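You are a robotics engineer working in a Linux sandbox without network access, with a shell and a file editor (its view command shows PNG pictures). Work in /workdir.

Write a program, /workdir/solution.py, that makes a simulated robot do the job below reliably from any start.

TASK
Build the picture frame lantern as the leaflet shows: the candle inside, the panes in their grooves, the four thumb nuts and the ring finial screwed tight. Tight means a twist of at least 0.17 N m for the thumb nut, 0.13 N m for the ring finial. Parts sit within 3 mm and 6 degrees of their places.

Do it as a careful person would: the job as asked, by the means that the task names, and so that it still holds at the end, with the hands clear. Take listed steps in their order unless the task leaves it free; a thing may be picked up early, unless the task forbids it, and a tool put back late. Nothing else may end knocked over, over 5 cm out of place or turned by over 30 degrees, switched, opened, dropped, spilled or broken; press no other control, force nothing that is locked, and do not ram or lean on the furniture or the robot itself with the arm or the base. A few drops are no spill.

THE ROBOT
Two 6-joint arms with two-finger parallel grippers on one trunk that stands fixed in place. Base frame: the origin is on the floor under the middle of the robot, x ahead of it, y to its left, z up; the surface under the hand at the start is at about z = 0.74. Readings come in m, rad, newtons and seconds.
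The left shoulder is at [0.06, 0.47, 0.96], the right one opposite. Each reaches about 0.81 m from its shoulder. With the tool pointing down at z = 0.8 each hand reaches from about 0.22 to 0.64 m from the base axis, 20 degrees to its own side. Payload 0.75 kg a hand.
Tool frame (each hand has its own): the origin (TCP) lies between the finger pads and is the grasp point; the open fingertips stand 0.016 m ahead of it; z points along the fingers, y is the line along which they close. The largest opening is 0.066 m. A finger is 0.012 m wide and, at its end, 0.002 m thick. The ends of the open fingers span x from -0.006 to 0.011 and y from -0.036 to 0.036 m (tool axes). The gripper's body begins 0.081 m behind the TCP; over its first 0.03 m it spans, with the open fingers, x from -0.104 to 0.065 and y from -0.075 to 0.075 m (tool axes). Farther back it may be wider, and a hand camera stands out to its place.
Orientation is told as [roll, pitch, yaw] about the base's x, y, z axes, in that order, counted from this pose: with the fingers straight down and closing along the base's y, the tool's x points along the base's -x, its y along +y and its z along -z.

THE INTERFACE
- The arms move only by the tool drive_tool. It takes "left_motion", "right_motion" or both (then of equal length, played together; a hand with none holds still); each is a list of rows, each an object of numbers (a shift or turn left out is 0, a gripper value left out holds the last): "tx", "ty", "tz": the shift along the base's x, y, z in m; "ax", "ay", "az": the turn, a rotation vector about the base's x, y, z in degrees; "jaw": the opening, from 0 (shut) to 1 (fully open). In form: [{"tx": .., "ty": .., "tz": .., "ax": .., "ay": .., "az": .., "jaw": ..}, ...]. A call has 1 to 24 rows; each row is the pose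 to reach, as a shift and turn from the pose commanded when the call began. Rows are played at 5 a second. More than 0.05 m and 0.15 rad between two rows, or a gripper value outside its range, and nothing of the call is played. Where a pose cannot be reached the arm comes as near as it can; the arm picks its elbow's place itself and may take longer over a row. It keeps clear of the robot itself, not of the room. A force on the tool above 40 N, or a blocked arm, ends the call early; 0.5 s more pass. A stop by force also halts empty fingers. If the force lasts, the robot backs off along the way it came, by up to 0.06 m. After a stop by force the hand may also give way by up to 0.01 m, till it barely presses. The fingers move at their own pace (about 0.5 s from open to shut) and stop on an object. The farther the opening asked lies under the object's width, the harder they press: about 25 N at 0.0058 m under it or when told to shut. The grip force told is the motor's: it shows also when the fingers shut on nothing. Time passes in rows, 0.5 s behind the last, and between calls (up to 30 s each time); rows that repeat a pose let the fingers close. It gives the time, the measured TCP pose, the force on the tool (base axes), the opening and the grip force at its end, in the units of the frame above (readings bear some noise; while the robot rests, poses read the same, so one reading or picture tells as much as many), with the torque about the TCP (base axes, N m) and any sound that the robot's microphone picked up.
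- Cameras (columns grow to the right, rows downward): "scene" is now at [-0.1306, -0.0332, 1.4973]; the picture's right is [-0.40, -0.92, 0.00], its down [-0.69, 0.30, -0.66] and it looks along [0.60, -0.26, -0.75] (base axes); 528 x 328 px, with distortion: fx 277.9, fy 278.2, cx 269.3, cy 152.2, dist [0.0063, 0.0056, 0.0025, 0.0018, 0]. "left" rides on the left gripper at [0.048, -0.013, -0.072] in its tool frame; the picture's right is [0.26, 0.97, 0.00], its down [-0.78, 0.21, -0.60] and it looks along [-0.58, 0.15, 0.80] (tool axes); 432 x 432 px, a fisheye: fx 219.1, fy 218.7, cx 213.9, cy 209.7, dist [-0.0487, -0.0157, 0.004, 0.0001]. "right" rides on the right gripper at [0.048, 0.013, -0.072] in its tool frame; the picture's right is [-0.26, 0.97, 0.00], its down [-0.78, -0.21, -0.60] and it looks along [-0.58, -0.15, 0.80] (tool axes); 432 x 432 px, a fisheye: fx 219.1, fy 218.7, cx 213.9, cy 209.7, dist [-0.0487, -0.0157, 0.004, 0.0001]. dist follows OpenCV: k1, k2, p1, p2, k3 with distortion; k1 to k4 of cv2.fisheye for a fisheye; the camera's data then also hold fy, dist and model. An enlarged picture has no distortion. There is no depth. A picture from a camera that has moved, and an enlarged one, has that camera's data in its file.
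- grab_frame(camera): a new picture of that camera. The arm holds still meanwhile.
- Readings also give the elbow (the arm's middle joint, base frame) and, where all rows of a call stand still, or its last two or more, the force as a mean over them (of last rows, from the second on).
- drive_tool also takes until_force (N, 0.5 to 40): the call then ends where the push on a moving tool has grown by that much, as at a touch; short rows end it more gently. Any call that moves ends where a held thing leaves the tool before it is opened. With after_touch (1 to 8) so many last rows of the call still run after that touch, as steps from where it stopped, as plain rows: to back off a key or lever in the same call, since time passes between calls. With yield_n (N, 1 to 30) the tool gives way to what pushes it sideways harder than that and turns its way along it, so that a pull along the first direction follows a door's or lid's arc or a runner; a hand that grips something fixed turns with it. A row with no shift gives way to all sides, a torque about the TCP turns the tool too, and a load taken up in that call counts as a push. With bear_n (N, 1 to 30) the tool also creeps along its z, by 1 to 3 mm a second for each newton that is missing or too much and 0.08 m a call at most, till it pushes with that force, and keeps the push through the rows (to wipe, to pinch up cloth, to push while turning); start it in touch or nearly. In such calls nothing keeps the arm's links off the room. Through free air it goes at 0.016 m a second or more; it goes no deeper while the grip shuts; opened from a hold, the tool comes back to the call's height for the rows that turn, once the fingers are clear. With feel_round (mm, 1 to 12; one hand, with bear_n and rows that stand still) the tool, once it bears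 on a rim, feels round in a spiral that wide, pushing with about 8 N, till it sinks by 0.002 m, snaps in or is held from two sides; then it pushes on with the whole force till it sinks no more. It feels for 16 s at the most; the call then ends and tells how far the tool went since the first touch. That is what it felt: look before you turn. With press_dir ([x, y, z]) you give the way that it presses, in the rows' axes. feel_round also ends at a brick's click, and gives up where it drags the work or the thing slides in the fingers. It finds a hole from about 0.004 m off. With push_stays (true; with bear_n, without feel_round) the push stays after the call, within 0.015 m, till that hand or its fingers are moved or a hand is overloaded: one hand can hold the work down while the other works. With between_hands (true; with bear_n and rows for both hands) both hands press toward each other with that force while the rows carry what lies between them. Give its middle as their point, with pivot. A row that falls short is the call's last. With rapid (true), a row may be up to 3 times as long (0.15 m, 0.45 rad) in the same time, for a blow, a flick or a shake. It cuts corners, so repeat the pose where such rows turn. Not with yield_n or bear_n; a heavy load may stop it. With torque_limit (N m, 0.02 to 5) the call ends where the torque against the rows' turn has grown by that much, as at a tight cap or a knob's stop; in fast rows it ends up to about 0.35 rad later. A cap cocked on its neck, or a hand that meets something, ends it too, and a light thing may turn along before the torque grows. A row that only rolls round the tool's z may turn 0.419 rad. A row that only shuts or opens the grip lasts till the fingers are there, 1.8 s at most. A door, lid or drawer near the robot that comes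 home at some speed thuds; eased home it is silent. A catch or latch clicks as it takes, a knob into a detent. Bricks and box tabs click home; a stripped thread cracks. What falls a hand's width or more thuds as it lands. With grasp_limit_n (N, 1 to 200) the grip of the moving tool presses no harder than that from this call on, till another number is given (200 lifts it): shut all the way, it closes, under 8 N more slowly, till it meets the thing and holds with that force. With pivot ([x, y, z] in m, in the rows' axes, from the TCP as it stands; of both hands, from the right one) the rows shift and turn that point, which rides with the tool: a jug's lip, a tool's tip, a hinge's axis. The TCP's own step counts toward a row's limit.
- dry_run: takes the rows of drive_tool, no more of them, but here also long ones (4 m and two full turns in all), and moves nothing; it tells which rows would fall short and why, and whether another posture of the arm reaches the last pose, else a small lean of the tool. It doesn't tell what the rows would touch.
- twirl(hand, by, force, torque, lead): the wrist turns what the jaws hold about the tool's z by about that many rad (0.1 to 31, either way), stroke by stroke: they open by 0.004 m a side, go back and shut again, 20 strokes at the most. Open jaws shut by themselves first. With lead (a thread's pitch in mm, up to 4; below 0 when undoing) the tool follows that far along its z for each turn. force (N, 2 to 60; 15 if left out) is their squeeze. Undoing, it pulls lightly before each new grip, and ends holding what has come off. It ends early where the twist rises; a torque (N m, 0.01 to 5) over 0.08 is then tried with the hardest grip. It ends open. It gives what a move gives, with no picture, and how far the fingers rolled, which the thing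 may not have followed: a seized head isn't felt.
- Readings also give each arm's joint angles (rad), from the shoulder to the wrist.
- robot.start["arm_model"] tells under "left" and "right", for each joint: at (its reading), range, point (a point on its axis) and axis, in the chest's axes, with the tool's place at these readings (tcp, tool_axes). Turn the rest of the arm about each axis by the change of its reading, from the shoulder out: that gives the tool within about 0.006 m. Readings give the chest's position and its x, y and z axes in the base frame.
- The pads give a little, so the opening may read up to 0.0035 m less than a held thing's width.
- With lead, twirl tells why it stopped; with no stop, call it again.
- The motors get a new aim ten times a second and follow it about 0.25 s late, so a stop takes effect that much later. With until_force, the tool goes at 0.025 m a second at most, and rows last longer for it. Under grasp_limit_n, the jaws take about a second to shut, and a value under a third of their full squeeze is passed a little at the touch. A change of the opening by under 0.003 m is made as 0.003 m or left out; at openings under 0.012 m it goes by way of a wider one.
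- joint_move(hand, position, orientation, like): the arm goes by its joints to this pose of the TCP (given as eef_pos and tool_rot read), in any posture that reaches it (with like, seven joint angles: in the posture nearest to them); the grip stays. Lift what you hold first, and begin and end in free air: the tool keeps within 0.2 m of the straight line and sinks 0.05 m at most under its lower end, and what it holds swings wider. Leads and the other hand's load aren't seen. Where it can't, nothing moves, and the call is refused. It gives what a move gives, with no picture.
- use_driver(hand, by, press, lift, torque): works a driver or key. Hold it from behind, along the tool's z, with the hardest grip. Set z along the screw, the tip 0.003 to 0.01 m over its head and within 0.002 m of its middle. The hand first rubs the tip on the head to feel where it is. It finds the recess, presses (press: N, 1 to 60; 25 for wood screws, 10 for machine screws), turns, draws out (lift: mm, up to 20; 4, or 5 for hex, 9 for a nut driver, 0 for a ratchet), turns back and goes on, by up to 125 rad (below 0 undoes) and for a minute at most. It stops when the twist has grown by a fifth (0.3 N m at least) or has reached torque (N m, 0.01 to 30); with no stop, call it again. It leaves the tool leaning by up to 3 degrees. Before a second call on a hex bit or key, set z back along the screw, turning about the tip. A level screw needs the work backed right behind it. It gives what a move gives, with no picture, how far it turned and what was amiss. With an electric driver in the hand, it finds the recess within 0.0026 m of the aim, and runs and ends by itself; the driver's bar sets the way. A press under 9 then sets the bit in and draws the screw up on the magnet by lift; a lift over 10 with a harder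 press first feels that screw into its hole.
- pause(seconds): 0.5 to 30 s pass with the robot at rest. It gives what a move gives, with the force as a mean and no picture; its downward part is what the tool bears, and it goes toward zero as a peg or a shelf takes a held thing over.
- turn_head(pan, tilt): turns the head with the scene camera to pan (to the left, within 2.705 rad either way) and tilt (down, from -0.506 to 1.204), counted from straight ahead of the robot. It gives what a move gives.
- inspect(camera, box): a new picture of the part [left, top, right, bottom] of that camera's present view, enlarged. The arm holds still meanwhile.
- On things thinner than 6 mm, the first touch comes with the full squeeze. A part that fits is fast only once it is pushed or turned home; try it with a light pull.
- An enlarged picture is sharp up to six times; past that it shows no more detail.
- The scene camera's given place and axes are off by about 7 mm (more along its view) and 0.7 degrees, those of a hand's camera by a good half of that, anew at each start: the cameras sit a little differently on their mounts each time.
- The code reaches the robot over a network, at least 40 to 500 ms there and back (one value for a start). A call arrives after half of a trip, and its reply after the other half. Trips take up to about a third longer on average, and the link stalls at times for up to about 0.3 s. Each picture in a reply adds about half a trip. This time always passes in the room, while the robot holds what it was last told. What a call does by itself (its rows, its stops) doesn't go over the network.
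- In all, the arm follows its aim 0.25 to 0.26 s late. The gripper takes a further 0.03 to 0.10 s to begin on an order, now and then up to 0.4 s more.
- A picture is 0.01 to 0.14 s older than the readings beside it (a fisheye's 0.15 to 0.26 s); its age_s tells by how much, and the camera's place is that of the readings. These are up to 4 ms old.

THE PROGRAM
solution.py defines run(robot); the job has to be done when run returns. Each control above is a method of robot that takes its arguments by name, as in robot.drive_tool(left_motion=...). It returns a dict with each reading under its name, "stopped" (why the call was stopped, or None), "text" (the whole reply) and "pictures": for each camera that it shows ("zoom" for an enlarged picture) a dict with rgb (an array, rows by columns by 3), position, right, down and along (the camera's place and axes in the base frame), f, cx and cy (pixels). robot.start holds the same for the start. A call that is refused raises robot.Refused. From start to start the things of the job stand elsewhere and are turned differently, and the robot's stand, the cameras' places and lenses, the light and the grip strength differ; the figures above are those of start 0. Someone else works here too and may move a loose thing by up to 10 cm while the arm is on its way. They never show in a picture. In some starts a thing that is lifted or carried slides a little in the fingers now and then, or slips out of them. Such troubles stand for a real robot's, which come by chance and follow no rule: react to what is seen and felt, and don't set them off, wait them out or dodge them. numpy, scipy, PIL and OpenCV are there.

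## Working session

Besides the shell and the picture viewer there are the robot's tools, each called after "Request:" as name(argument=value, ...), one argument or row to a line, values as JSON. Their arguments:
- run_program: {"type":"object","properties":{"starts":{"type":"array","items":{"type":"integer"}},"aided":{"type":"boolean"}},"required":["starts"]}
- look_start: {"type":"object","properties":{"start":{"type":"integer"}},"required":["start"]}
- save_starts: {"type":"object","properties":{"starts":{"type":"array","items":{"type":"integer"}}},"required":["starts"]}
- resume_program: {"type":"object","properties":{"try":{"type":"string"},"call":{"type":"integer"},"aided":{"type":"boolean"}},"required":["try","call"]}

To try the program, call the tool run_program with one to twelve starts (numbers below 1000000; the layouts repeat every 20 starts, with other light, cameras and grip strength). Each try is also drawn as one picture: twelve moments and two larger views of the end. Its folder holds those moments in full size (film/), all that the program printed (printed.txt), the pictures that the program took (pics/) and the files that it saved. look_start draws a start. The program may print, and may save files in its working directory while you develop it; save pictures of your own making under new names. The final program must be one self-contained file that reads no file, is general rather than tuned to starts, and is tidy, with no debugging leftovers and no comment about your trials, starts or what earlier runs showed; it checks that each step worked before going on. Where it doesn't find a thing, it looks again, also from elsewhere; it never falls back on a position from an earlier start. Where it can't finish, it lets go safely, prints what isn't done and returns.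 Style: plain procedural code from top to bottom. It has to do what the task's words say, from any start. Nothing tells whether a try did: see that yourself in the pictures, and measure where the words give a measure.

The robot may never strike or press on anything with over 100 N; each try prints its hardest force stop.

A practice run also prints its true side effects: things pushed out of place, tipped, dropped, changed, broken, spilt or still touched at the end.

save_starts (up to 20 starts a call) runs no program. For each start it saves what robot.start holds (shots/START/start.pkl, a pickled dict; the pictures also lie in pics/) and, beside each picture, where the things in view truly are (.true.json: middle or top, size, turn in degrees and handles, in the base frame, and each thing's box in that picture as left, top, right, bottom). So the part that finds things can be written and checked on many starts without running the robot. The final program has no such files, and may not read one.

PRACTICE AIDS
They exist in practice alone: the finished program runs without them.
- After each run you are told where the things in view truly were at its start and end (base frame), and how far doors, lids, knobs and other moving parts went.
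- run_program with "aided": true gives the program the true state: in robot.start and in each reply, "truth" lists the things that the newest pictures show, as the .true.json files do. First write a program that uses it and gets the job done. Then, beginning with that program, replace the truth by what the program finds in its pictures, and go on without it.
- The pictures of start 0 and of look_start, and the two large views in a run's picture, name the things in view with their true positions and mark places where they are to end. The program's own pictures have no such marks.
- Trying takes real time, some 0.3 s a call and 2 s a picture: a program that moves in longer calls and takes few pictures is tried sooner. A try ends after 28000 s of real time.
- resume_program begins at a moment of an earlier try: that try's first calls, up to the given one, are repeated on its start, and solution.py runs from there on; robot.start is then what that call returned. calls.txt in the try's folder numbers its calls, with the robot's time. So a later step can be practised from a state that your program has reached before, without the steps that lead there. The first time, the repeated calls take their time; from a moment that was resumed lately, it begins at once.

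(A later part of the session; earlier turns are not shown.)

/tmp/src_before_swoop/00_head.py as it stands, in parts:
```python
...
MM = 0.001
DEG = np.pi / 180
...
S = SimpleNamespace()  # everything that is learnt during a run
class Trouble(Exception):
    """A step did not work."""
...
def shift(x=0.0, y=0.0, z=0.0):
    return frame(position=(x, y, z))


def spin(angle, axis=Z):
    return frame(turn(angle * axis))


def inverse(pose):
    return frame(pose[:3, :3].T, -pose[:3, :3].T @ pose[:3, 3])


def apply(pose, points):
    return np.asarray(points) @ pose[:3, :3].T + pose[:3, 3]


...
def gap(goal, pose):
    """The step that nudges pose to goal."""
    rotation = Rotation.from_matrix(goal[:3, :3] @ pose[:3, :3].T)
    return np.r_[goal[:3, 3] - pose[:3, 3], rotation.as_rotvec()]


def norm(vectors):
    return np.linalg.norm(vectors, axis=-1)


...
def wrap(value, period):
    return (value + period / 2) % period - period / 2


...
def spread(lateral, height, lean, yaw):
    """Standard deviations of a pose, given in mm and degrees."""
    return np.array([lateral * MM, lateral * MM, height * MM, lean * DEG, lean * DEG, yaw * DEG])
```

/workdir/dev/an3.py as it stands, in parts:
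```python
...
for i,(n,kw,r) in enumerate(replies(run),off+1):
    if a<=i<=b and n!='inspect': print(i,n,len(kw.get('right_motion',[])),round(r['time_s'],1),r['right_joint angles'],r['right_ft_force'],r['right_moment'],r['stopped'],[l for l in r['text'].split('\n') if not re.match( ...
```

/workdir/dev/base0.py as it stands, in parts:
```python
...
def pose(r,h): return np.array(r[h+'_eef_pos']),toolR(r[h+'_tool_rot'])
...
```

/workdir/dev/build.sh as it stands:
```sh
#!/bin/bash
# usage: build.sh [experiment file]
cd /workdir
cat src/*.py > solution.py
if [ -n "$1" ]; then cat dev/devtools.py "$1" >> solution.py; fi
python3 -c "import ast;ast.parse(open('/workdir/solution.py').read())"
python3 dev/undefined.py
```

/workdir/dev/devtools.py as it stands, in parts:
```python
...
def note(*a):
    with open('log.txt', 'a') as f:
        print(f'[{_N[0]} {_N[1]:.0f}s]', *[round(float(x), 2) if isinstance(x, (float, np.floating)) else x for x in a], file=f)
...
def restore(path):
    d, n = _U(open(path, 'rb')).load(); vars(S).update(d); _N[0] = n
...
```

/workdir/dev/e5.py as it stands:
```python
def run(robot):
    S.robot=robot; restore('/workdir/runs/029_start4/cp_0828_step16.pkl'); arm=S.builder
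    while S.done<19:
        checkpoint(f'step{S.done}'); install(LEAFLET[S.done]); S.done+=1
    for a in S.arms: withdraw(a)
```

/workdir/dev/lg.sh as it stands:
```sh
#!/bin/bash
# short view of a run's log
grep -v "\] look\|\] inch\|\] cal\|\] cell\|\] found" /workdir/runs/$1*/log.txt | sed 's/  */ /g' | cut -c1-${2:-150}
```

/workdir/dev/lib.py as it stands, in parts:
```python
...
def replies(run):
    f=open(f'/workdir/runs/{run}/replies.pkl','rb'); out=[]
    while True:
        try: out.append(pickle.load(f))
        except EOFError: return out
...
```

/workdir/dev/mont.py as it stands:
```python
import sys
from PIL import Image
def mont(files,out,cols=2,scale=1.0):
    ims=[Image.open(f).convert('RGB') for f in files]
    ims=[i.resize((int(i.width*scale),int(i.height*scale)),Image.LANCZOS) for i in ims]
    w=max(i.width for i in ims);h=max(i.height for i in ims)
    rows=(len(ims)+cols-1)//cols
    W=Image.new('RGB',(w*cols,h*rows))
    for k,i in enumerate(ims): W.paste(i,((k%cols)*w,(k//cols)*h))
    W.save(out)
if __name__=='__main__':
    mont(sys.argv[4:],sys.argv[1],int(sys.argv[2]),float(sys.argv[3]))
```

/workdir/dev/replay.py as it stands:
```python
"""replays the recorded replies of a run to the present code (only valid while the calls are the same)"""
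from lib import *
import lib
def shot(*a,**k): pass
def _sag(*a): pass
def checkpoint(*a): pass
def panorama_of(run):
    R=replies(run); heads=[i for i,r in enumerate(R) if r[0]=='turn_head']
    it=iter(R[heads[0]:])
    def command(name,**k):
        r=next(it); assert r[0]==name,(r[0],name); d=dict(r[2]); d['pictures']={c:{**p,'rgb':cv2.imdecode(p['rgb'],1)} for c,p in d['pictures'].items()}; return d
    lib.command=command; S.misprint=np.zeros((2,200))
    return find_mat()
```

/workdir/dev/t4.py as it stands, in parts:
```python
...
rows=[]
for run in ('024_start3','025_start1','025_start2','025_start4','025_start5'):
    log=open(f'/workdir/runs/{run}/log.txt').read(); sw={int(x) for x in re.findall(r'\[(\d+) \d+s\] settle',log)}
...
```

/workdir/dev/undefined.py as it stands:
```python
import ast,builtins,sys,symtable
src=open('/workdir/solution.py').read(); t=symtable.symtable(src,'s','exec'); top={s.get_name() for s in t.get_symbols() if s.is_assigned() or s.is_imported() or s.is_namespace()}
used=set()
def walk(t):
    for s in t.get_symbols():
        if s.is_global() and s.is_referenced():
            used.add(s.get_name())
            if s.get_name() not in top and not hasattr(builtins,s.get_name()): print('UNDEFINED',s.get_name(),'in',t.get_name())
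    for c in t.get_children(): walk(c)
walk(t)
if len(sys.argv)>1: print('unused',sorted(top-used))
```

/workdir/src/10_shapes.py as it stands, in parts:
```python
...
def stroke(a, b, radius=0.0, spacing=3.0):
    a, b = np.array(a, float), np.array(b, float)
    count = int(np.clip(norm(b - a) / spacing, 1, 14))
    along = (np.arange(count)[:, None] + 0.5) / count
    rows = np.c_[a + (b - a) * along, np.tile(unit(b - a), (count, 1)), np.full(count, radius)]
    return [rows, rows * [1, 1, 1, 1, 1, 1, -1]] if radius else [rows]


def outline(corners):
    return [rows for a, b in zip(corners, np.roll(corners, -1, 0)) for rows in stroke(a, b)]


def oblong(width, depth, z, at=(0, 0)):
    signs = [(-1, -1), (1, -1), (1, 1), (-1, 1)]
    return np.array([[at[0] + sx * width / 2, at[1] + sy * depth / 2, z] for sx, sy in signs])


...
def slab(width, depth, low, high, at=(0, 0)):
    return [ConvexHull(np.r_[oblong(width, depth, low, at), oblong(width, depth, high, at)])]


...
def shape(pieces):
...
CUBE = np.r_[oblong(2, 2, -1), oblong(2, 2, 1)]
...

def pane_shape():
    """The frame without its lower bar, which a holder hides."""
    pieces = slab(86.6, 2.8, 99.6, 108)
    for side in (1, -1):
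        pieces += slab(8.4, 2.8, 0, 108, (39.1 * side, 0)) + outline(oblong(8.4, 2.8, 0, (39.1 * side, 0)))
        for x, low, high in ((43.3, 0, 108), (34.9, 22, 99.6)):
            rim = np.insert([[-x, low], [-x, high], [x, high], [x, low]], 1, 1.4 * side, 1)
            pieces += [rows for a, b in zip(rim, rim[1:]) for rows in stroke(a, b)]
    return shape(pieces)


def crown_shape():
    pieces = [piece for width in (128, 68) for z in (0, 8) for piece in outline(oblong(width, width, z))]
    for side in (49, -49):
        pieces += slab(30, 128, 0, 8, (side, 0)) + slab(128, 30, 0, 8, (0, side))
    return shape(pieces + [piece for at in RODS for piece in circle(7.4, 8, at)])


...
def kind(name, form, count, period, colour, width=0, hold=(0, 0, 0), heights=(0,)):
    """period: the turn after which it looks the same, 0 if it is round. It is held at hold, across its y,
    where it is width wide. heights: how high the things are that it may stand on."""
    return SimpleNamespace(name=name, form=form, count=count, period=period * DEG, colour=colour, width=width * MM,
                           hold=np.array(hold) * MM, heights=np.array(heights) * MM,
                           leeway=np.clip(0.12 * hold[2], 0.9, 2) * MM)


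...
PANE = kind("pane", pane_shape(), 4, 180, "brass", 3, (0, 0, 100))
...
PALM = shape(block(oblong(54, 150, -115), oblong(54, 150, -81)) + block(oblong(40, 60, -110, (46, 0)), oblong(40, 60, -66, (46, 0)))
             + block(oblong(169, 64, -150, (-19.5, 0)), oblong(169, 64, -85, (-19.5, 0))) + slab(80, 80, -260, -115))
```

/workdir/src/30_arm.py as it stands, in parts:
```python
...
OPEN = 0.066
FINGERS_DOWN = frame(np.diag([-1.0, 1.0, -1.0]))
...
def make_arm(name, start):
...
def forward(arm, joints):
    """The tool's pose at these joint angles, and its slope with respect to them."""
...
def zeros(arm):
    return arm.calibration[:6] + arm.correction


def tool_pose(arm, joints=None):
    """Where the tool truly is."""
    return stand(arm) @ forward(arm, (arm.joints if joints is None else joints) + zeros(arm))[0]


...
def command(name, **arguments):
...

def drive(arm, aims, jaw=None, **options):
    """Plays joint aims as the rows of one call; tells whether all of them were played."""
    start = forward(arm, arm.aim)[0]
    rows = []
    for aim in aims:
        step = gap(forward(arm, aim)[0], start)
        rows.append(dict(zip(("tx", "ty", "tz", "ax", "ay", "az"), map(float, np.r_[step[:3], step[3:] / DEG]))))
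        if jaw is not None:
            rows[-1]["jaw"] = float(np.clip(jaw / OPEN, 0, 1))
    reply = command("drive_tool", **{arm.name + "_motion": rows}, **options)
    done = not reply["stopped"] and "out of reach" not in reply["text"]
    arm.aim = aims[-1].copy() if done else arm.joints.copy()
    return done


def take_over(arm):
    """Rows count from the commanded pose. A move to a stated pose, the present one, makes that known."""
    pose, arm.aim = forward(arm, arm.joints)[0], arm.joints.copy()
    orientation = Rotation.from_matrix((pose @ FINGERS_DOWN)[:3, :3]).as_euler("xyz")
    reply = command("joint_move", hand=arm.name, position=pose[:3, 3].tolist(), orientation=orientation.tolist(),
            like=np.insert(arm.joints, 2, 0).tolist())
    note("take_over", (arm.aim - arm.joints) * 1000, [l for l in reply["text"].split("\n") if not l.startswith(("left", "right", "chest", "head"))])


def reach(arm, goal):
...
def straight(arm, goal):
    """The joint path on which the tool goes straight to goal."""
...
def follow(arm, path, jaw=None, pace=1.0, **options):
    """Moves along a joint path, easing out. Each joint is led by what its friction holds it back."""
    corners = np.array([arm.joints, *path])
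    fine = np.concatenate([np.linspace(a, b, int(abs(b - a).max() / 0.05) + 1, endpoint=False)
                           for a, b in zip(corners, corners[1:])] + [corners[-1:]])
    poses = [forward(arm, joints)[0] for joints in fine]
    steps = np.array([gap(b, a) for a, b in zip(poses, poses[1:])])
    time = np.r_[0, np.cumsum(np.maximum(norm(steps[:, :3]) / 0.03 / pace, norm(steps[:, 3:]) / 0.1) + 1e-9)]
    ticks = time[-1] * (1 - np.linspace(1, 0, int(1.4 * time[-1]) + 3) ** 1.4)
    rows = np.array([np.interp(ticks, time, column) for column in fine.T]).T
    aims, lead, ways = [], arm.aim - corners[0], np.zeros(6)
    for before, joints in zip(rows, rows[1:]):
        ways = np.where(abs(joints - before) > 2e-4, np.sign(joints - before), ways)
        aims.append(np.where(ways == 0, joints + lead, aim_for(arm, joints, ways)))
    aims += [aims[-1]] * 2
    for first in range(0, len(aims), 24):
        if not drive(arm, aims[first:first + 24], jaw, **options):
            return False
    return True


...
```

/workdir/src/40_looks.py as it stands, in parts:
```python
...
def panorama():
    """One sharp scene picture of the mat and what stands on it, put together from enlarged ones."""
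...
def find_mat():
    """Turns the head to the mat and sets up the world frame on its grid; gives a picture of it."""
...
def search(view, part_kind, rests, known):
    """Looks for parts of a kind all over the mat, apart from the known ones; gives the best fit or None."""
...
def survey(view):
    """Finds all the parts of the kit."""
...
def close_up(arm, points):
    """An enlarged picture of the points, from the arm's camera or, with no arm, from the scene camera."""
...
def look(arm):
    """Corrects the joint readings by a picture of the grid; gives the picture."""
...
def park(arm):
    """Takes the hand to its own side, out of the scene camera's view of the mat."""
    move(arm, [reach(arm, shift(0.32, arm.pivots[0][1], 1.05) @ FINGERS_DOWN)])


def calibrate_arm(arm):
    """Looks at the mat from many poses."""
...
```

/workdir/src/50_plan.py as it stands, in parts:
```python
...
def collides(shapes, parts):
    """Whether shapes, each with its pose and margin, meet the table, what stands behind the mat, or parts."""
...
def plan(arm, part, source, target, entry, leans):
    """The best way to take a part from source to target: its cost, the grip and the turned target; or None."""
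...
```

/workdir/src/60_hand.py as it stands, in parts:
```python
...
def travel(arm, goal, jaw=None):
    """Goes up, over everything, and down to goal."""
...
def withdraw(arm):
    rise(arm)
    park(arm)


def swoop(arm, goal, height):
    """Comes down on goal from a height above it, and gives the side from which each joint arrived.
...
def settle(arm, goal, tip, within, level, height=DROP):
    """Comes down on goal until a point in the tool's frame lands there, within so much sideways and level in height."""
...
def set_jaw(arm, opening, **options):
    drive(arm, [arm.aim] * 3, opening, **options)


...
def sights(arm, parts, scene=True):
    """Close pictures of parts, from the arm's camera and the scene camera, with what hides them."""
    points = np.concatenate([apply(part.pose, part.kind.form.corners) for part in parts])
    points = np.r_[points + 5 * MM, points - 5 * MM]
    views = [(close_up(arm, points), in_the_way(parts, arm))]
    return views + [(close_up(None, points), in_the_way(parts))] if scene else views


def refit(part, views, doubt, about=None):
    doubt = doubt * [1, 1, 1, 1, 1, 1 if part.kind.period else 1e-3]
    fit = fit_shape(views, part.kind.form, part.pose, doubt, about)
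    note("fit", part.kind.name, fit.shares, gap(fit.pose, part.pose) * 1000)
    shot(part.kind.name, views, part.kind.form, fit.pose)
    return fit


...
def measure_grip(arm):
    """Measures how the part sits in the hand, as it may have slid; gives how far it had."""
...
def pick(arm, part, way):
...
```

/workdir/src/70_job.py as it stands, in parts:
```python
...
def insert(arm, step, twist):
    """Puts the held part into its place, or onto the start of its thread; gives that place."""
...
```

```bash
cd /workdir; cp -r src src_old_0031; python3 - <<'E'
import re
p='src/30_arm.py'; s=open(p).read()
a=s.index('def drive('); b=s.index('def take_over(')
s=s[:a]+'''def play(arm, aims, jaw, **options):
    """Plays joint aims as the rows of one call; tells whether all of them were played."""
    start = forward(arm, arm.aim)[0]
    rows = []
    for aim in aims:
        step = gap(forward(arm, aim)[0], start)
        rows.append(dict(zip(("tx", "ty", "tz", "ax", "ay", "az"), map(float, np.r_[step[:3], step[3:] / DEG]))))
        if jaw is not None:
            rows[-1]["jaw"] = float(np.clip(jaw / OPEN, 0, 1))
    reply = command("drive_tool", **{arm.name + "_motion": rows}, **options)
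    done = not reply["stopped"] and "out of reach" not in reply["text"]
    arm.aim = aims[-1].copy() if done else arm.joints.copy()
    if arm.held is not None and "left the tool" in (reply["stopped"] or ""):
        lose_hold(arm)
    return done


def lose_hold(arm):
    part, arm.held = arm.held, None
    part.lost = True
    raise Trouble(f"the {part.kind.name} is not in the hand")


def drive(arm, aims, jaw=None, **options):
    """Plays joint aims, with rows between those that lie far apart; tells whether all of them were played."""
    rows = [arm.aim]
    for aim in aims:
        step, change = gap(forward(arm, aim)[0], forward(arm, rows[-1])[0]), abs(aim - rows[-1])
        angle = change[5] / 0.41 if change[:5].max() < 1e-9 else max(norm(step[3:]), change.max() / 3) / 0.14
        rows += list(np.linspace(rows[-1], aim, int(max(norm(step[:3]) / 0.045, angle)) + 2)[1:])
    return all(play(arm, rows[first:first + 24], jaw, **options) for first in range(1, len(rows), 24))


'''+s[b:]
s=s.replace('''    aims += [aims[-1]] * 2
    for first in range(0, len(aims), 24):
        if not drive(arm, aims[first:first + 24], jaw, **options):
            return False
    return True
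''','''    return drive(arm, aims + aims[-1:] * 2, jaw, **options)
''')
s=s.replace('''    reply = command("joint_move", hand=arm.name, position=pose[:3, 3].tolist(), orientation=orientation.tolist(),
            like=np.insert(arm.joints, 2, 0).tolist())
    note("take_over", (arm.aim - arm.joints) * 1000, [l for l in reply["text"].split("\\n") if not l.startswith(("left", "right", "chest", "head"))])
''','''    command("joint_move", hand=arm.name, position=pose[:3, 3].tolist(), orientation=orientation.tolist(),
            like=np.insert(arm.joints, 2, 0).tolist())
''')
open(p,'w').write(s)
p='src/10_shapes.py'; s=open(p).read()
a=s.index('def pane_shape('); b=s.index('def crown_shape(')
s=s[:a]+'''def pane_shape():
    pieces = slab(86.6, 2.8, 0, 8.4) + slab(86.6, 2.8, 99.6, 108)
    for side in (1, -1):
        pieces += slab(8.4, 2.8, 0, 108, (39.1 * side, 0))
        for x, low, high in ((43.3, 0, 108), (34.9, 8.4, 99.6)):
            pieces += outline(np.insert([[-x, low], [-x, high], [x, high], [x, low]], 1, 1.4 * side, 1))
    return shape(pieces)


'''+s[b:]
open(p,'w').write(s)
E
cat dev/t1.py; cat > dev/p1.py <<'E'
def tip_height(arm):
    look(arm); t=tool_pose(arm)
    return [round((apply(t,[0,s*arm.opening/2,0.016])[2]-S.grid[2,3])*1000,2) for s in(1,-1)]
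def snap(arm,tag,pts):
    v=close_up(arm,pts); cv2.imwrite(f'{_N[0]:04d}_{tag}.jpg',v.rgb.clip(0,255).astype(np.uint8)[...,::-1])
def run(robot):
    S.robot=robot; S.misprint=np.zeros((2,200))
    S.arms=[make_arm(n,robot.start) for n in('left','right')]
    for arm in S.arms: take_over(arm); park(arm)
    survey(find_mat()); arm=S.builder=S.arms[1]; calibrate_arm(arm)
    part=max((p for p in S.parts if p.kind is PANE),key=lambda p:p.pose[1,3])
    z0=S.grid[2,3]; target=shift(0.30,-0.125,z0)
    way=plan(arm,part,part.pose,target,0.01,(0,)); pick(arm,part,way)
    lean=shift(0.30,-0.125,z0)@spin(12*DEG,X)@inverse(target)@way.target
    travel(arm,shift(z=0.012)@lean@arm.grip); measure_grip(arm)
    follow(arm,straight(arm,shift(z=0.001)@lean@arm.grip)); arm.held=None; set_jaw(arm,0.06); withdraw(arm)
    v=panorama(); cv2.imwrite('flat.jpg',v.rgb.clip(0,255).astype(np.uint8)[...,::-1])
    fit=search(v,PANE,[shift(z=1.4*MM)@spin(np.pi/2,X)],[p for p in S.parts if p is not part]); part.pose=fit.pose
    note('flat',fit.share,fit.pose[:3,3]*1000,fit.pose[:3,2]); checkpoint('flat')
    def measure():
        look(arm); part.pose=refit(part,sights(arm,[part]),spread(5,0.2,0.3,4)).pose; note('pane',apply(part.pose,PANE.form.middle)*1000,part.pose[:3,2])
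    def at(x,z,yaw,h):
        p=apply(part.pose,[x*MM,0,z*MM]); return shift(p[0],p[1],z0+h*MM+0.016)@spin(yaw)@FINGERS_DOWN
    sx=-np.sign(part.pose[0,0]); yaw=np.arctan2(part.pose[1,2],part.pose[0,2]); yaw=wrap(yaw,np.pi)
    others=[p for p in S.parts if p is not part]
    yaw=min((yaw,wrap(yaw+np.pi,2*np.pi)),key=lambda y:collides([(PALM,at(sx*25,54,y,0),0.005)],others)); note('yaw',yaw,collides([(PALM,at(sx*25,54,yaw,0),0.005)],others))
    travel(arm,at(sx*39,54,yaw,25),0.002); measure()
    for tag,x in(('mat',54),('bar',39.1),('glass',25)):
        settle(arm,at(sx*x,54,yaw,10),0.016*Z,0.8*MM,2*MM)
        swoop(arm,at(sx*x,54,yaw,-4),0.014); note('TOUCH',tag,tip_height(arm),arm.force); snap(arm,tag,apply(tool_pose(arm),CUBE*0.015+[0,0,0.016]))
        follow(arm,straight(arm,at(sx*x,54,yaw,15)))
    measure(); set_jaw(arm,0.02)
    settle(arm,at(sx*39.1,54,yaw,10),0.016*Z,0.8*MM,2*MM)
    swoop(arm,at(sx*39.1,54,yaw,-2),0.014); note('DOWN',tip_height(arm),arm.force)
    set_jaw(arm,0,grasp_limit_n=8); note('PINCH',arm.opening*1000,arm.squeeze,tip_height(arm)); snap(arm,'pinch',apply(tool_pose(arm),CUBE*0.015+[0,0,0.016]))
    follow(arm,straight(arm,at(sx*39.1,54,yaw,25)),pace=0.4); note('LIFT',arm.opening*1000,arm.squeeze); snap(arm,'lift',apply(part.pose,PANE.form.corners))
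    set_jaw(arm,0.05,grasp_limit_n=200); measure()
    settle(arm,at(0,54,yaw,10),0.016*Z,1*MM,2*MM); swoop(arm,at(0,54,yaw,-2),0.014); note('PRESS',tip_height(arm),arm.force)
    goal=shift(-0.035,0,0)@at(0,54,yaw,-2); follow(arm,straight(arm,goal),pace=0.3); note('DRAG',gap(tool_pose(arm),goal)*1000,arm.force)
    follow(arm,straight(arm,shift(z=0.03)@tool_pose(arm))); snap(arm,'drag',apply(part.pose,PANE.form.corners)); withdraw(arm)
    v=panorama(); cv2.imwrite('dragged.jpg',v.rgb.clip(0,255).astype(np.uint8)[...,::-1])
    fit=search(v,PANE,[shift(z=1.4*MM)@spin(np.pi/2,X)],others); note('after',fit.share,apply(fit.pose,PANE.form.middle)*1000,fit.pose[:3,2]); part.pose=fit.pose; checkpoint('dragged')
E
dev/build.sh dev/p1.py; cd dev; time python3 t1.py 2>&1 | tail -25
```

```text
from replay import *
import glob
for run in sys.argv[1:]:
    v=panorama_of(run); t=time.time()
    lib.note=lambda *a:0
    out=[]; lib.note=lambda *a: out.append(a) if a[0]=='found' else 0
    try: survey(v)
    except Trouble as e: print(e)
    b=S.parts[0].pose
    b=shift(*b[:3,3])@spin(wrap(heading(b),np.pi/2))
    print(run,round(time.time()-t),' '.join(f"{a[1][-4:]}:{a[2]:.2f}({int(round(q[0]))},{int(round(q[1]))},{int(round(q[2]))})" for a in out[1:] for q in [apply(inverse(b),a[3]/1000)*1000]))
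real	0m1.003s
user	0m0.585s
sys	0m0.178s
```

```bash
cd /workdir/dev; time python3 t1.py 025_start1 025_start2 025_start5 024_start3 2>&1 | tail -25
```

```text
a pane is not in sight
025_start1 32 late:0.85(25,305,12) roof:0.76(45,155,0) post:0.84(-85,-270,0) post:0.84(-85,-150,0) post:0.83(-85,-210,0) post:0.80(-85,-330,0) pane:0.55(35,-334,0) pane:0.51(34,-278,0)
a pane is not in sight
025_start2 34 late:0.85(25,305,12) roof:0.77(45,155,0) post:0.84(-85,-150,0) post:0.81(-85,-270,0) post:0.80(-84,-331,0) post:0.83(-85,-210,0) pane:0.54(35,-334,0) pane:0.52(34,-279,0) pane:0.44(35,-170,0)
a pane is not in sight
025_start5 35 late:0.83(25,305,12) roof:0.75(45,155,0) post:0.83(-84,-150,0) post:0.80(-85,-270,0) post:0.78(-84,-210,0) post:0.77(-84,-330,0) pane:0.50(33,-332,0) pane:0.51(34,-279,0) pane:0.32(44,-256,0)
a pane is not in sight
024_start3 32 late:0.82(25,305,12) roof:0.73(45,155,0) post:0.81(-85,-270,0) post:0.84(-84,-150,0) post:0.80(-85,-210,0) post:0.77(-85,-330,0) pane:0.52(34,-279,0) pane:0.55(35,-334,0) pane:0.36(35,-250,0)
real	2m16.169s
user	2m20.141s
sys	0m0.694s
```

Request:
run_program(
  starts=[4,2],
)

```text
start 4: the program crashed; ended at 15 s after 18 calls; force stops 0; side effects: none; picture: runs/031_start4/film.png
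truly, at the start (base frame, m): candle cup middle [0.353, 0.108, 0.759], turned -90.0 degrees; beaded ring middle [0.383, 0.008, 0.761], turned -90.0 degrees; unlit candle middle [0.353, 0.188, 0.776], turned -90.0 degrees; grooved post middle [0.368, -0.297, 0.804], turned -90.0 degrees; framed pane middle [0.488, -0.316, 0.8], turned 0.0 degrees; grooved post middle [0.368, -0.357, 0.804], turned -90.0 degrees; framed pane middle [0.488, -0.371, 0.8], turned 0.0 degrees; grooved post middle [0.368, -0.417, 0.804], turned -90.0 degrees; framed pane middle [0.488, -0.426, 0.8], turned 0.0 degrees; grooved post middle [0.368, -0.477, 0.804], turned -90.0 degrees; framed pane middle [0.488, -0.481, 0.8], turned 0.0 degrees; lantern crown plate middle [0.478, 0.158, 0.762], turned -90.0 degrees; lantern roof middle [0.498, 0.008, 0.781], turned -90.0 degrees; round hood middle [0.288, 0.008, 0.752], turned -90.0 degrees; thumb nut middle [0.283, -0.297, 0.754], turned -90.0 degrees; thumb nut middle [0.283, -0.357, 0.754], turned -90.0 degrees
truly, at the end (base frame, m): candle cup middle [0.353, 0.108, 0.759], turned -90.0 degrees; beaded ring middle [0.383, 0.008, 0.761], turned -90.0 degrees; unlit candle middle [0.353, 0.188, 0.776], turned -90.0 degrees; grooved post middle [0.368, -0.297, 0.804], turned -90.0 degrees; framed pane middle [0.488, -0.316, 0.8], turned 0.0 degrees; grooved post middle [0.368, -0.357, 0.804], turned -90.0 degrees; framed pane middle [0.488, -0.371, 0.8], turned 0.0 degrees; grooved post middle [0.368, -0.417, 0.804], turned -90.0 degrees; framed pane middle [0.488, -0.426, 0.8], turned 0.0 degrees; grooved post middle [0.368, -0.477, 0.804], turned -90.0 degrees; framed pane middle [0.488, -0.481, 0.8], turned 0.0 degrees; lantern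 crown plate middle [0.478, 0.158, 0.762], turned -90.0 degrees; lantern roof middle [0.498, 0.008, 0.781], turned -90.0 degrees; round hood middle [0.288, 0.008, 0.752], turned -90.0 degrees; thumb nut middle [0.283, -0.297, 0.754], turned -90.0 degrees; thumb nut middle [0.283, -0.357, 0.754], turned -90.0 degrees
Traceback (most recent call last):
  File "solution.py", line 1635, in run
    survey(find_mat()); arm=S.builder=S.arms[1]; calibrate_arm(arm)
    ~~~~~~^^^^^^^^^^^^
  File "solution.py", line 904, in survey
    raise Trouble(f"a {part_kind.name} is not in sight")
<run_path>.Trouble: a pane is not in sight

start 2: the program crashed; ended at 21 s after 18 calls; force stops 0; side effects: none; picture: runs/031_start2/film.png
truly, at the start (base frame, m): candle cup middle [0.353, 0.108, 0.759], turned -90.0 degrees; beaded ring middle [0.383, 0.008, 0.761], turned -90.0 degrees; unlit candle middle [0.353, 0.188, 0.776], turned -90.0 degrees; grooved post middle [0.368, -0.297, 0.804], turned -90.0 degrees; framed pane middle [0.488, -0.316, 0.8], turned 0.0 degrees; grooved post middle [0.368, -0.357, 0.804], turned -90.0 degrees; framed pane middle [0.488, -0.371, 0.8], turned 0.0 degrees; grooved post middle [0.368, -0.417, 0.804], turned -90.0 degrees; framed pane middle [0.488, -0.426, 0.8], turned 0.0 degrees; grooved post middle [0.368, -0.477, 0.804], turned -90.0 degrees; framed pane middle [0.488, -0.481, 0.8], turned 0.0 degrees; lantern crown plate middle [0.478, 0.158, 0.762], turned -90.0 degrees; lantern roof middle [0.498, 0.008, 0.781], turned -90.0 degrees; round hood middle [0.288, 0.008, 0.752], turned -90.0 degrees; thumb nut middle [0.283, -0.297, 0.754], turned -90.0 degrees; thumb nut middle [0.283, -0.357, 0.754], turned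 -90.0 degrees
truly, at the end (base frame, m): candle cup middle [0.353, 0.108, 0.759], turned -90.0 degrees; beaded ring middle [0.383, 0.008, 0.761], turned -90.0 degrees; unlit candle middle [0.353, 0.188, 0.776], turned -90.0 degrees; grooved post middle [0.368, -0.297, 0.804], turned -90.0 degrees; framed pane middle [0.488, -0.316, 0.8], turned 0.0 degrees; grooved post middle [0.368, -0.357, 0.804], turned -90.0 degrees; framed pane middle [0.488, -0.371, 0.8], turned 0.0 degrees; grooved post middle [0.368, -0.417, 0.804], turned -90.0 degrees; framed pane middle [0.488, -0.426, 0.8], turned 0.0 degrees; grooved post middle [0.368, -0.477, 0.804], turned -90.0 degrees; framed pane middle [0.488, -0.481, 0.8], turned 0.0 degrees; lantern crown plate middle [0.478, 0.158, 0.762], turned -90.0 degrees; lantern roof middle [0.498, 0.008, 0.781], turned -90.0 degrees; round hood middle [0.288, 0.008, 0.752], turned -90.0 degrees; thumb nut middle [0.283, -0.297, 0.754], turned -90.0 degrees; thumb nut middle [0.283, -0.357, 0.754], turned -90.0 degrees
Traceback (most recent call last):
  File "solution.py", line 1635, in run
    survey(find_mat()); arm=S.builder=S.arms[1]; calibrate_arm(arm)
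    ~~~~~~^^^^^^^^^^^^
  File "solution.py", line 904, in survey
    raise Trouble(f"a {part_kind.name} is not in sight")
<run_path>.Trouble: a pane is not in sight
```

```bash
cd /workdir; python3 - <<'E'
p='src/10_shapes.py'; s=open(p).read()
a=s.index('def pane_shape('); b=s.index('def crown_shape(')
s=s[:a]+'''def pane_shape(whole=True):
    """The frame; if not whole, without the lower bar that a holder hides."""
    pieces = slab(86.6, 2.8, 99.6, 108) + slab(86.6, 2.8, 0, 8.4) * whole
    for side in (1, -1):
        pieces += slab(8.4, 2.8, 0, 108, (39.1 * side, 0)) + outline(oblong(8.4, 2.8, 0, (39.1 * side, 0))) * (not whole)
        for x, low, high in ((43.3, 0, 108), (34.9, 8.4 if whole else 22, 99.6)):
            rim = np.insert([[-x, low], [-x, high], [x, high], [x, low]], 1, 1.4 * side, 1)
            pieces += outline(rim) if whole else [rows for a, b in zip(rim, rim[1:]) for rows in stroke(a, b)]
    return shape(pieces)


'''+s[b:]
open(p,'w').write(s)
p='dev/p1.py'; s=open(p).read()
s=s.replace("survey(find_mat());","whole=PANE.form; PANE.form=pane_shape(False); survey(find_mat());").replace("    v=panorama(); cv2.imwrite('flat.jpg'","    PANE.form=whole; v=panorama(); cv2.imwrite('flat.jpg'")
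open(p,'w').write(s)
E
dev/build.sh dev/p1.py; cd dev; sed -i 's/^import glob/import glob\nPANE.form=pane_shape(False)/' t1.py; python3 t1.py 025_start1 031_start4 2>&1 | tail -25
```

```text
025_start1 41 late:0.85(25,305,12) roof:0.76(45,155,0) post:0.84(-85,-270,0) post:0.84(-85,-150,0) post:0.83(-85,-210,0) post:0.80(-85,-330,0) pane:0.65(34,-334,0) pane:0.64(34,-279,0) pane:0.62(35,-224,0) pane:0.56(35,-169,0) ring:0.45(-70,155,10) ndle:0.70(-99,335,0) hood:0.71(-164,155,0)  cup:0.68(-100,255,0) nial:0.64(-165,60,0)  nut:0.59(-170,-270,0)  nut:0.58(-170,-330,0)  nut:0.56(-170,-210,0)  nut:0.56(-170,-150,0)
031_start4 43 late:0.87(25,305,12) roof:0.78(45,155,0) post:0.86(-85,-270,0) post:0.86(-85,-210,0) post:0.81(-85,-330,0) post:0.84(-85,-150,0) pane:0.65(34,-334,0) pane:0.66(33,-278,0) pane:0.63(35,-225,0) pane:0.62(35,-170,0) ring:0.52(-63,155,0) ndle:0.71(-99,335,0) hood:0.72(-165,155,0)  cup:0.71(-100,255,0) nial:0.63(-165,60,0)  nut:0.62(-170,-330,0)  nut:0.63(-170,-270,0)  nut:0.60(-170,-210,0)  nut:0.60(-170,-150,0)
```

Request:
run_program(
  starts=[4,2],
)

```text
start 4: the program crashed; ended at 147 s after 75 calls; force stops 0; side effects: lantern board is still touched; picture: runs/032_start4/film.png
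truly, at the start (base frame, m): candle cup middle [0.353, 0.108, 0.759], turned -90.0 degrees; beaded ring middle [0.383, 0.008, 0.761], turned -90.0 degrees; unlit candle middle [0.353, 0.188, 0.776], turned -90.0 degrees; grooved post middle [0.368, -0.297, 0.804], turned -90.0 degrees; framed pane middle [0.488, -0.316, 0.8], turned 0.0 degrees; grooved post middle [0.368, -0.357, 0.804], turned -90.0 degrees; framed pane middle [0.488, -0.371, 0.8], turned 0.0 degrees; grooved post middle [0.368, -0.417, 0.804], turned -90.0 degrees; framed pane middle [0.488, -0.426, 0.8], turned 0.0 degrees; grooved post middle [0.368, -0.477, 0.804], turned -90.0 degrees; framed pane middle [0.488, -0.481, 0.8], turned 0.0 degrees; lantern crown plate middle [0.478, 0.158, 0.762], turned -90.0 degrees; lantern roof middle [0.498, 0.008, 0.781], turned -90.0 degrees; round hood middle [0.288, 0.008, 0.752], turned -90.0 degrees; thumb nut middle [0.283, -0.297, 0.754], turned -90.0 degrees; thumb nut middle [0.283, -0.357, 0.754], turned -90.0 degrees
truly, at the end (base frame, m): candle cup middle [0.353, 0.108, 0.759], turned -90.0 degrees; beaded ring middle [0.383, 0.008, 0.761], turned -90.0 degrees; unlit candle middle [0.353, 0.188, 0.776], turned -90.0 degrees; grooved post middle [0.368, -0.297, 0.804], turned -90.0 degrees; framed pane middle [0.302, -0.191, 0.747], turned 0.0 degrees; grooved post middle [0.368, -0.357, 0.804], turned -90.0 degrees; framed pane middle [0.488, -0.37, 0.8], turned 0.0 degrees; grooved post middle [0.368, -0.417, 0.804], turned -90.0 degrees; framed pane middle [0.488, -0.425, 0.8], turned 0.0 degrees; grooved post middle [0.368, -0.477, 0.804], turned -90.0 degrees; framed pane middle [0.488, -0.48, 0.8], turned 0.0 degrees; lantern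 crown plate middle [0.478, 0.158, 0.762], turned -90.0 degrees; lantern roof middle [0.498, 0.008, 0.781], turned -90.0 degrees; round hood middle [0.288, 0.008, 0.752], turned -90.0 degrees; thumb nut middle [0.283, -0.297, 0.754], turned -90.0 degrees; thumb nut middle [0.283, -0.357, 0.754], turned -90.0 degrees
Traceback (most recent call last):
  File "solution.py", line 1657, in run
    swoop(arm,at(sx*x,54,yaw,-4),0.014); note('TOUCH',tag,tip_height(arm),arm.force); snap(arm,tag,apply(tool_pose(arm),CUBE*0.015+[0,0,0.016]))
    ~~~~~^^^^^^^^^^^^^^^^^^^^^^^^^^^^^^
  File "solution.py", line 1188, in swoop
    raise Trouble(f"the {arm.name} arm was stopped on its way")
<run_path>.Trouble: the right arm was stopped on its way

start 2: the program crashed; ended at 170 s after 72 calls; force stops 0; side effects: lantern board is still touched; picture: runs/032_start2/film.png
truly, at the start (base frame, m): candle cup middle [0.353, 0.108, 0.759], turned -90.0 degrees; beaded ring middle [0.383, 0.008, 0.761], turned -90.0 degrees; unlit candle middle [0.353, 0.188, 0.776], turned -90.0 degrees; grooved post middle [0.368, -0.297, 0.804], turned -90.0 degrees; framed pane middle [0.488, -0.316, 0.8], turned 0.0 degrees; grooved post middle [0.368, -0.357, 0.804], turned -90.0 degrees; framed pane middle [0.488, -0.371, 0.8], turned 0.0 degrees; grooved post middle [0.368, -0.417, 0.804], turned -90.0 degrees; framed pane middle [0.488, -0.426, 0.8], turned 0.0 degrees; grooved post middle [0.368, -0.477, 0.804], turned -90.0 degrees; framed pane middle [0.488, -0.481, 0.8], turned 0.0 degrees; lantern crown plate middle [0.478, 0.158, 0.762], turned -90.0 degrees; lantern roof middle [0.498, 0.008, 0.781], turned -90.0 degrees; round hood middle [0.288, 0.008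, 0.752], turned -90.0 degrees; thumb nut middle [0.283, -0.297, 0.754], turned -90.0 degrees; thumb nut middle [0.283, -0.357, 0.754], turned -90.0 degrees
truly, at the end (base frame, m): candle cup middle [0.353, 0.108, 0.759], turned -90.0 degrees; beaded ring middle [0.383, 0.008, 0.761], turned -90.0 degrees; unlit candle middle [0.353, 0.188, 0.776], turned -90.0 degrees; grooved post middle [0.368, -0.297, 0.804], turned -90.0 degrees; framed pane middle [0.296, -0.182, 0.747], turned 0.0 degrees; grooved post middle [0.368, -0.357, 0.804], turned -90.0 degrees; framed pane middle [0.488, -0.37, 0.8], turned 0.0 degrees; grooved post middle [0.368, -0.417, 0.804], turned -90.0 degrees; framed pane middle [0.488, -0.425, 0.8], turned 0.0 degrees; grooved post middle [0.368, -0.477, 0.804], turned -90.0 degrees; framed pane middle [0.488, -0.48, 0.8], turned 0.0 degrees; lantern crown plate middle [0.478, 0.158, 0.762], turned -90.0 degrees; lantern roof middle [0.498, 0.008, 0.781], turned -90.0 degrees; round hood middle [0.288, 0.008, 0.752], turned -90.0 degrees; thumb nut middle [0.283, -0.297, 0.754], turned -90.0 degrees; thumb nut middle [0.283, -0.357, 0.754], turned -90.0 degrees
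Traceback (most recent call last):
  File "solution.py", line 1657, in run
    swoop(arm,at(sx*x,54,yaw,-4),0.014); note('TOUCH',tag,tip_height(arm),arm.force); snap(arm,tag,apply(tool_pose(arm),CUBE*0.015+[0,0,0.016]))
    ~~~~~^^^^^^^^^^^^^^^^^^^^^^^^^^^^^^
  File "solution.py", line 1188, in swoop
    raise Trouble(f"the {arm.name} arm was stopped on its way")
<run_path>.Trouble: the right arm was stopped on its way
```

```bash
cd /workdir; dev/lg.sh 032_start4 260 | tail -25; dev/lg.sh 032_start2 260 | tail -14; ls runs/032_start4 runs/032_start4/film; python3 dev/mont.py /tmp/m.png 2 1 $(ls runs/032_start4/film/* | tail -2)
```

```text
[44 104s] fit pane [0.59 0.76] [ 0.73 -0.81 -0.08 -7.42 -1.81 -0.39]
[45 107s] settle 0 [ 0.52 0.19 0.89 1.76 -4.16 0.3 ] [-0.94 -0.74 -3.36 1.65 3.22 -0.18]
[46 108s] closed pane 1.8 33.0
[48 108s] fit pane [0.54] [ 0.02 -0.35 0.01 -1.95 1.83 -7.76]
[48 108s] grip [-1.08 -0.2 -1. 0.54 -2.35 6.97]
[53 117s] fit pane [0.61 0.76] [ 0.14 0.01 -0.07 -0.79 -3.26 8.81]
[53 117s] fit pane [0.55 0.78] [ 0.32 -0.01 -0.46 -1.27 -4.63 10.35]
[66 126s] flat 0.75 [ 300.21 -238.13 750.8 ] [-0.01 1. 0.01]
[66 126s] yaw -1.56 False
[71 140s] fit pane [0.72 0.85] [ 0.03 -0.17 -0.2 -1.09 -0.98 -2.51]
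[71 140s] pane [ 299.87 -184.3 750.84] [-0.01 1. 0. ]
[72 142s] settle 0 [ 1.72 -0.17 1.47 1.76 -1.39 -10.54] [ 0. -2.89 -2.29 -0.87 0.32 3.76]
[73 144s] settle 1 [ 1.14 -0.61 0.84 2.39 1.3 -1.34] [-3.21 -4.55 -2.01 1.68 0.91 -0.73]
[74 145s] settle 2 [-0.28 -0.34 0.14 2.06 -1.98 -3.28] [-2.93 -6.05 0.48 1.14 -1.76 1.96]
[75 147s] REPLY drive_tool None time_s: 147.2 | None
[42 116s] fit pane [0.56 0.76] [ 0.75 -0.93 0.04 -6.83 -1.41 1.56]
[43 120s] settle 0 [ 0.76 0.3 1.43 -2.55 -1.49 1.87] [ 0.63 -0.62 -6.51 0.46 4.64 0.76]
[44 122s] closed pane 1.7 32.2
[46 122s] fit pane [0.61] [ 0.26 -0.32 0. 2.34 1.38 2.74]
[46 122s] grip [-2.47 0.81 -2.15 -5.28 -4.26 -5.61]
[51 132s] fit pane [0.46 0.7 ] [-1.71 -1.06 -0.21 -9.09 12.14 -3.37]
[51 132s] fit pane [0.53 0.79] [-1.83 -1.01 0.85 -7.52 2.73 -7.21]
[64 145s] flat 0.73 [ 302.17 -129.92 733.89] [ 0. -1. -0.01]
[64 145s] yaw -1.57 False
[69 162s] fit pane [0.65 0.77] [ 0.35 -0.23 -0.21 -1.45 -0.28 -2.75]
[69 162s] pane [ 302.5 -184.15 733.4 ] [-0. -1. -0.01]
[70 166s] settle 0 [-1.16 0.38 0.74 -3.4 -1.83 -0.03] [ 2.27 -0.85 -4.57 -2.36 4.6 2.48]
[71 168s] settle 1 [ 0.28 0.35 0.36 3.92 -0.1 -2.33] [ 1.42 -1.8 -3.97 -0.22 2.92 1.3 ]
[72 170s] REPLY drive_tool None time_s: 170.0 | None
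runs/032_start4:
calls.txt
cp_0066_flat.pkl
film
film.png
flat.jpg
log.txt
pics
printed.txt
replies.pkl
sag.pkl
shots
solution.py

runs/032_start4/film:
00_0s.png
01_12s.png
02_12s.png
03_49s.png
04_67s.png
05_80s.png
06_87s.png
07_99s.png
08_112s.png
09_127s.png
10_137s.png
11_147s.png
```

View /workdir/runs/032_start4/film.png

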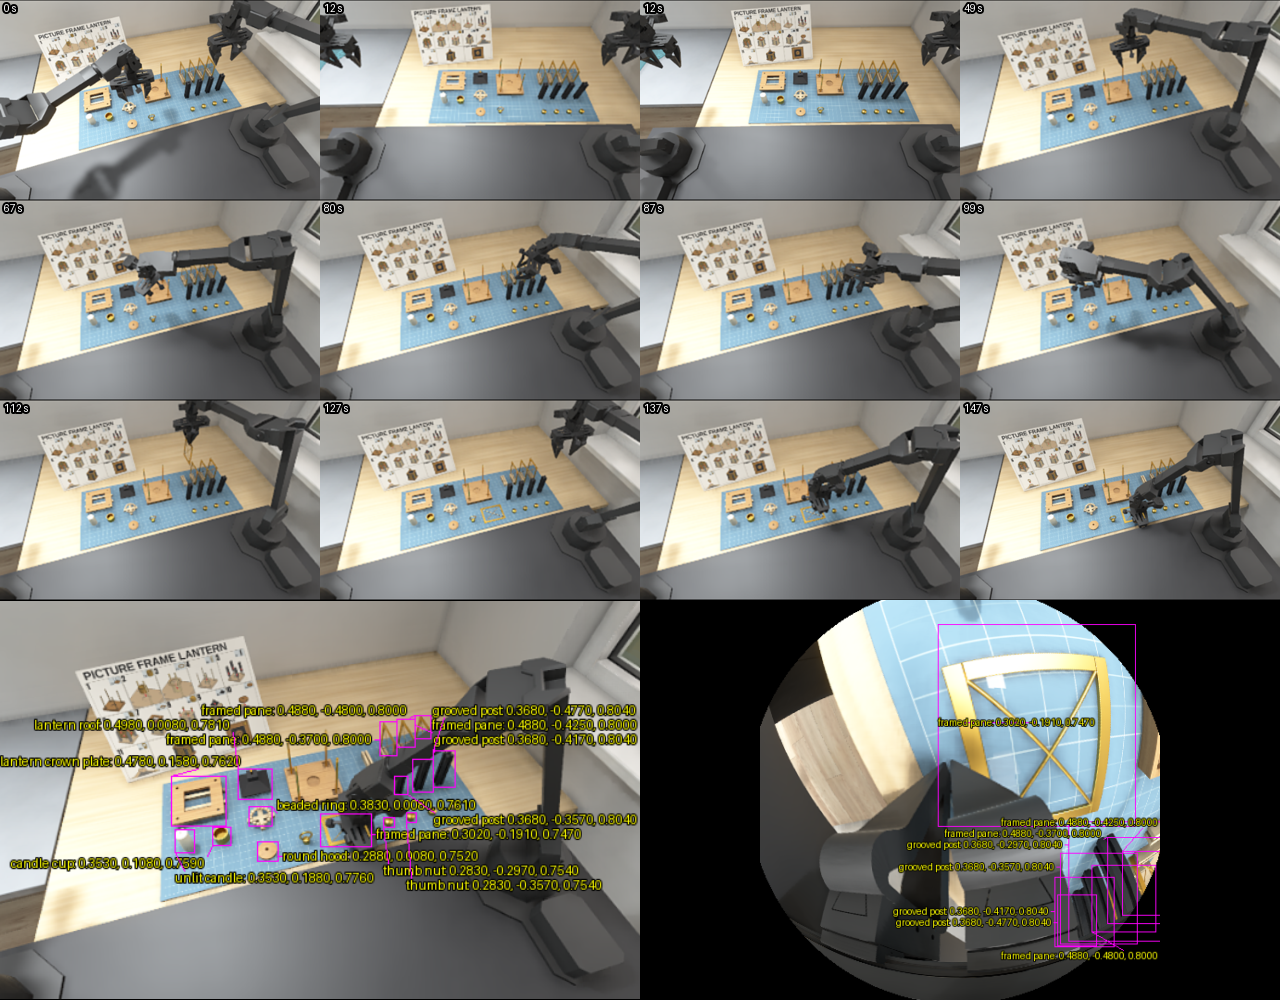

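```bash
cd /workdir/dev; python3 - <<'E'
from lib import *
for run in ('032_start4','032_start2'):
    R=replies(run); print(R[-1][2]['text']); print(R[-1][1]['right_motion'][-1])
import glob,collections
c=collections.Counter()
for run in ('025_start4','029_start4','030_start4','025_start2'):
    for r in replies(run):
        for l in r[2].get('text','').split('\n'):
            if not re.match(r'(left|right|chest|head|time_s)',l): c[re.sub(r'[-\d.]+','#',l)[:200]]+=1
for k,v in c.most_common(30): print(v,k)
E
```

```text
time_s: 147.2
left_eef_pos: [0.3172, 0.4724, 1.0517]
left_tool_rot: [0.003, -0.012, -0.002]
left_ft_force: [-0.3, 0.2, 0.3]
left_moment: [0.01, -0.01, 0.02]
left_grip_width: 0.0661
left_finger_force: 0.1
left_joint angles: [-0.007, -0.342, 0.0, 1.951, -0.003, 1.522, -0.009]
left_elbow: [0.0149, 0.47, 1.2631]
right_eef_pos: [0.2497, -0.1948, 0.7621]
right_tool_rot: [-0.019, 0.004, -1.674]
right_ft_force: [0.2, -0.3, 6.7]
right_moment: [-0.06, 0.02, -0.05]
right_grip_width: 0.0025
right_finger_force: 0.6
right_joint angles: [0.956, 0.4, 0.0, 2.164, 0.035, 0.583, 2.599]
right_elbow: [0.159, -0.3299, 1.213]
right hand out of reach, approached as far as the arm can: row 6 (row 6: the arm would meet the robot's body; short by 0.003 m and 0.0 rad)
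right joints allow a turn about the tool's z of: [0.349, -5.585]
chest position: [0.0001, 0.0, 0.9597]
chest axes: [[1.0, 0.0, 0.0], [0.0, 1.0, 0.0], [0.0, 0.0, 1.0]]
head pan, tilt: [-0.262, 0.902]
{'tx': -1.1377330026152155e-05, 'ty': -0.00043008497432428516, 'tz': -0.013932672254716616, 'ax': 0.011437917293185721, 'ay': -0.11299727412231535, 'az': -0.1580260355635473}
time_s: 170.0
left_eef_pos: [0.3184, 0.4713, 1.0516]
left_tool_rot: [-0.002, -0.007, 0.0]
left_ft_force: [0.1, -0.6, 0.6]
left_moment: [-0.01, 0.02, -0.02]
left_grip_width: 0.0661
left_finger_force: 0.0
left_joint angles: [-0.007, -0.335, 0.0, 1.944, 0.002, 1.527, -0.007]
left_elbow: [0.0169, 0.4699, 1.263]
right_eef_pos: [0.2446, -0.1882, 0.7621]
right_tool_rot: [-0.025, -0.007, -1.571]
right_ft_force: [0.6, -0.4, 8.6]
right_moment: [0.03, 0.05, 0.03]
right_grip_width: 0.002
right_finger_force: 0.1
right_joint angles: [0.981, 0.41, 0.0, 2.143, 0.03, 0.607, 2.525]
right_elbow: [0.1571, -0.325, 1.211]
right hand out of reach, approached as far as the arm can: row 6 (row 6: the arm would meet the robot's body; short by 0.003 m and 0.0 rad)
right joints allow a turn about the tool's z of: [0.524, -5.585]
chest position: [-0.0001, -0.0, 0.96]
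chest axes: [[1.0, 0.0, 0.0001], [0.0, 1.0, 0.0], [-0.0001, 0.0, 1.0]]
head pan, tilt: [-0.265, 0.906]
{'tx': 0.0003777777896868395, 'ty': -5.027702482884866e-05, 'tz': -0.013835100139318879, 'ax': 0.08038187099860088, 'ay': -0.05596047624553689, 'az': -0.13108150052879808}
670 # times; it has an f, cx and cy of its own
4 taken
1 stopped in row # (left hand): the held thing left the tool; the commanded pose is now the measured one
1 stopped in row # (right hand): the torque grew by the amount asked; the commanded pose is now the measured one
```

```bash
cd /workdir; python3 - <<'E'
s=open('dev/p1.py').read()
a=s.index("    S.robot=robot;"); b=s.index("    def measure():")
s=s[:a]+"    S.robot=robot; restore('/workdir/runs/032_start4/cp_0066_flat.pkl'); arm=S.builder; z0=S.grid[2,3]\n    part=max((p for p in S.parts if p.kind is PANE),key=lambda p:p.pose[1,3])\n"+s[b:]
s=s.replace("sx=-np.sign","sx=np.sign").replace(",54,yaw",",91,yaw").replace("at(sx*25,54,y,0)","at(sx*25,91,y,0)").replace("at(0,91","at(0,54").replace("-0.035,0,0","-0.02,0.02,0")
open('dev/p2.py','w').write(s)
E
dev/build.sh dev/p2.py
```

```text
(no output)
```

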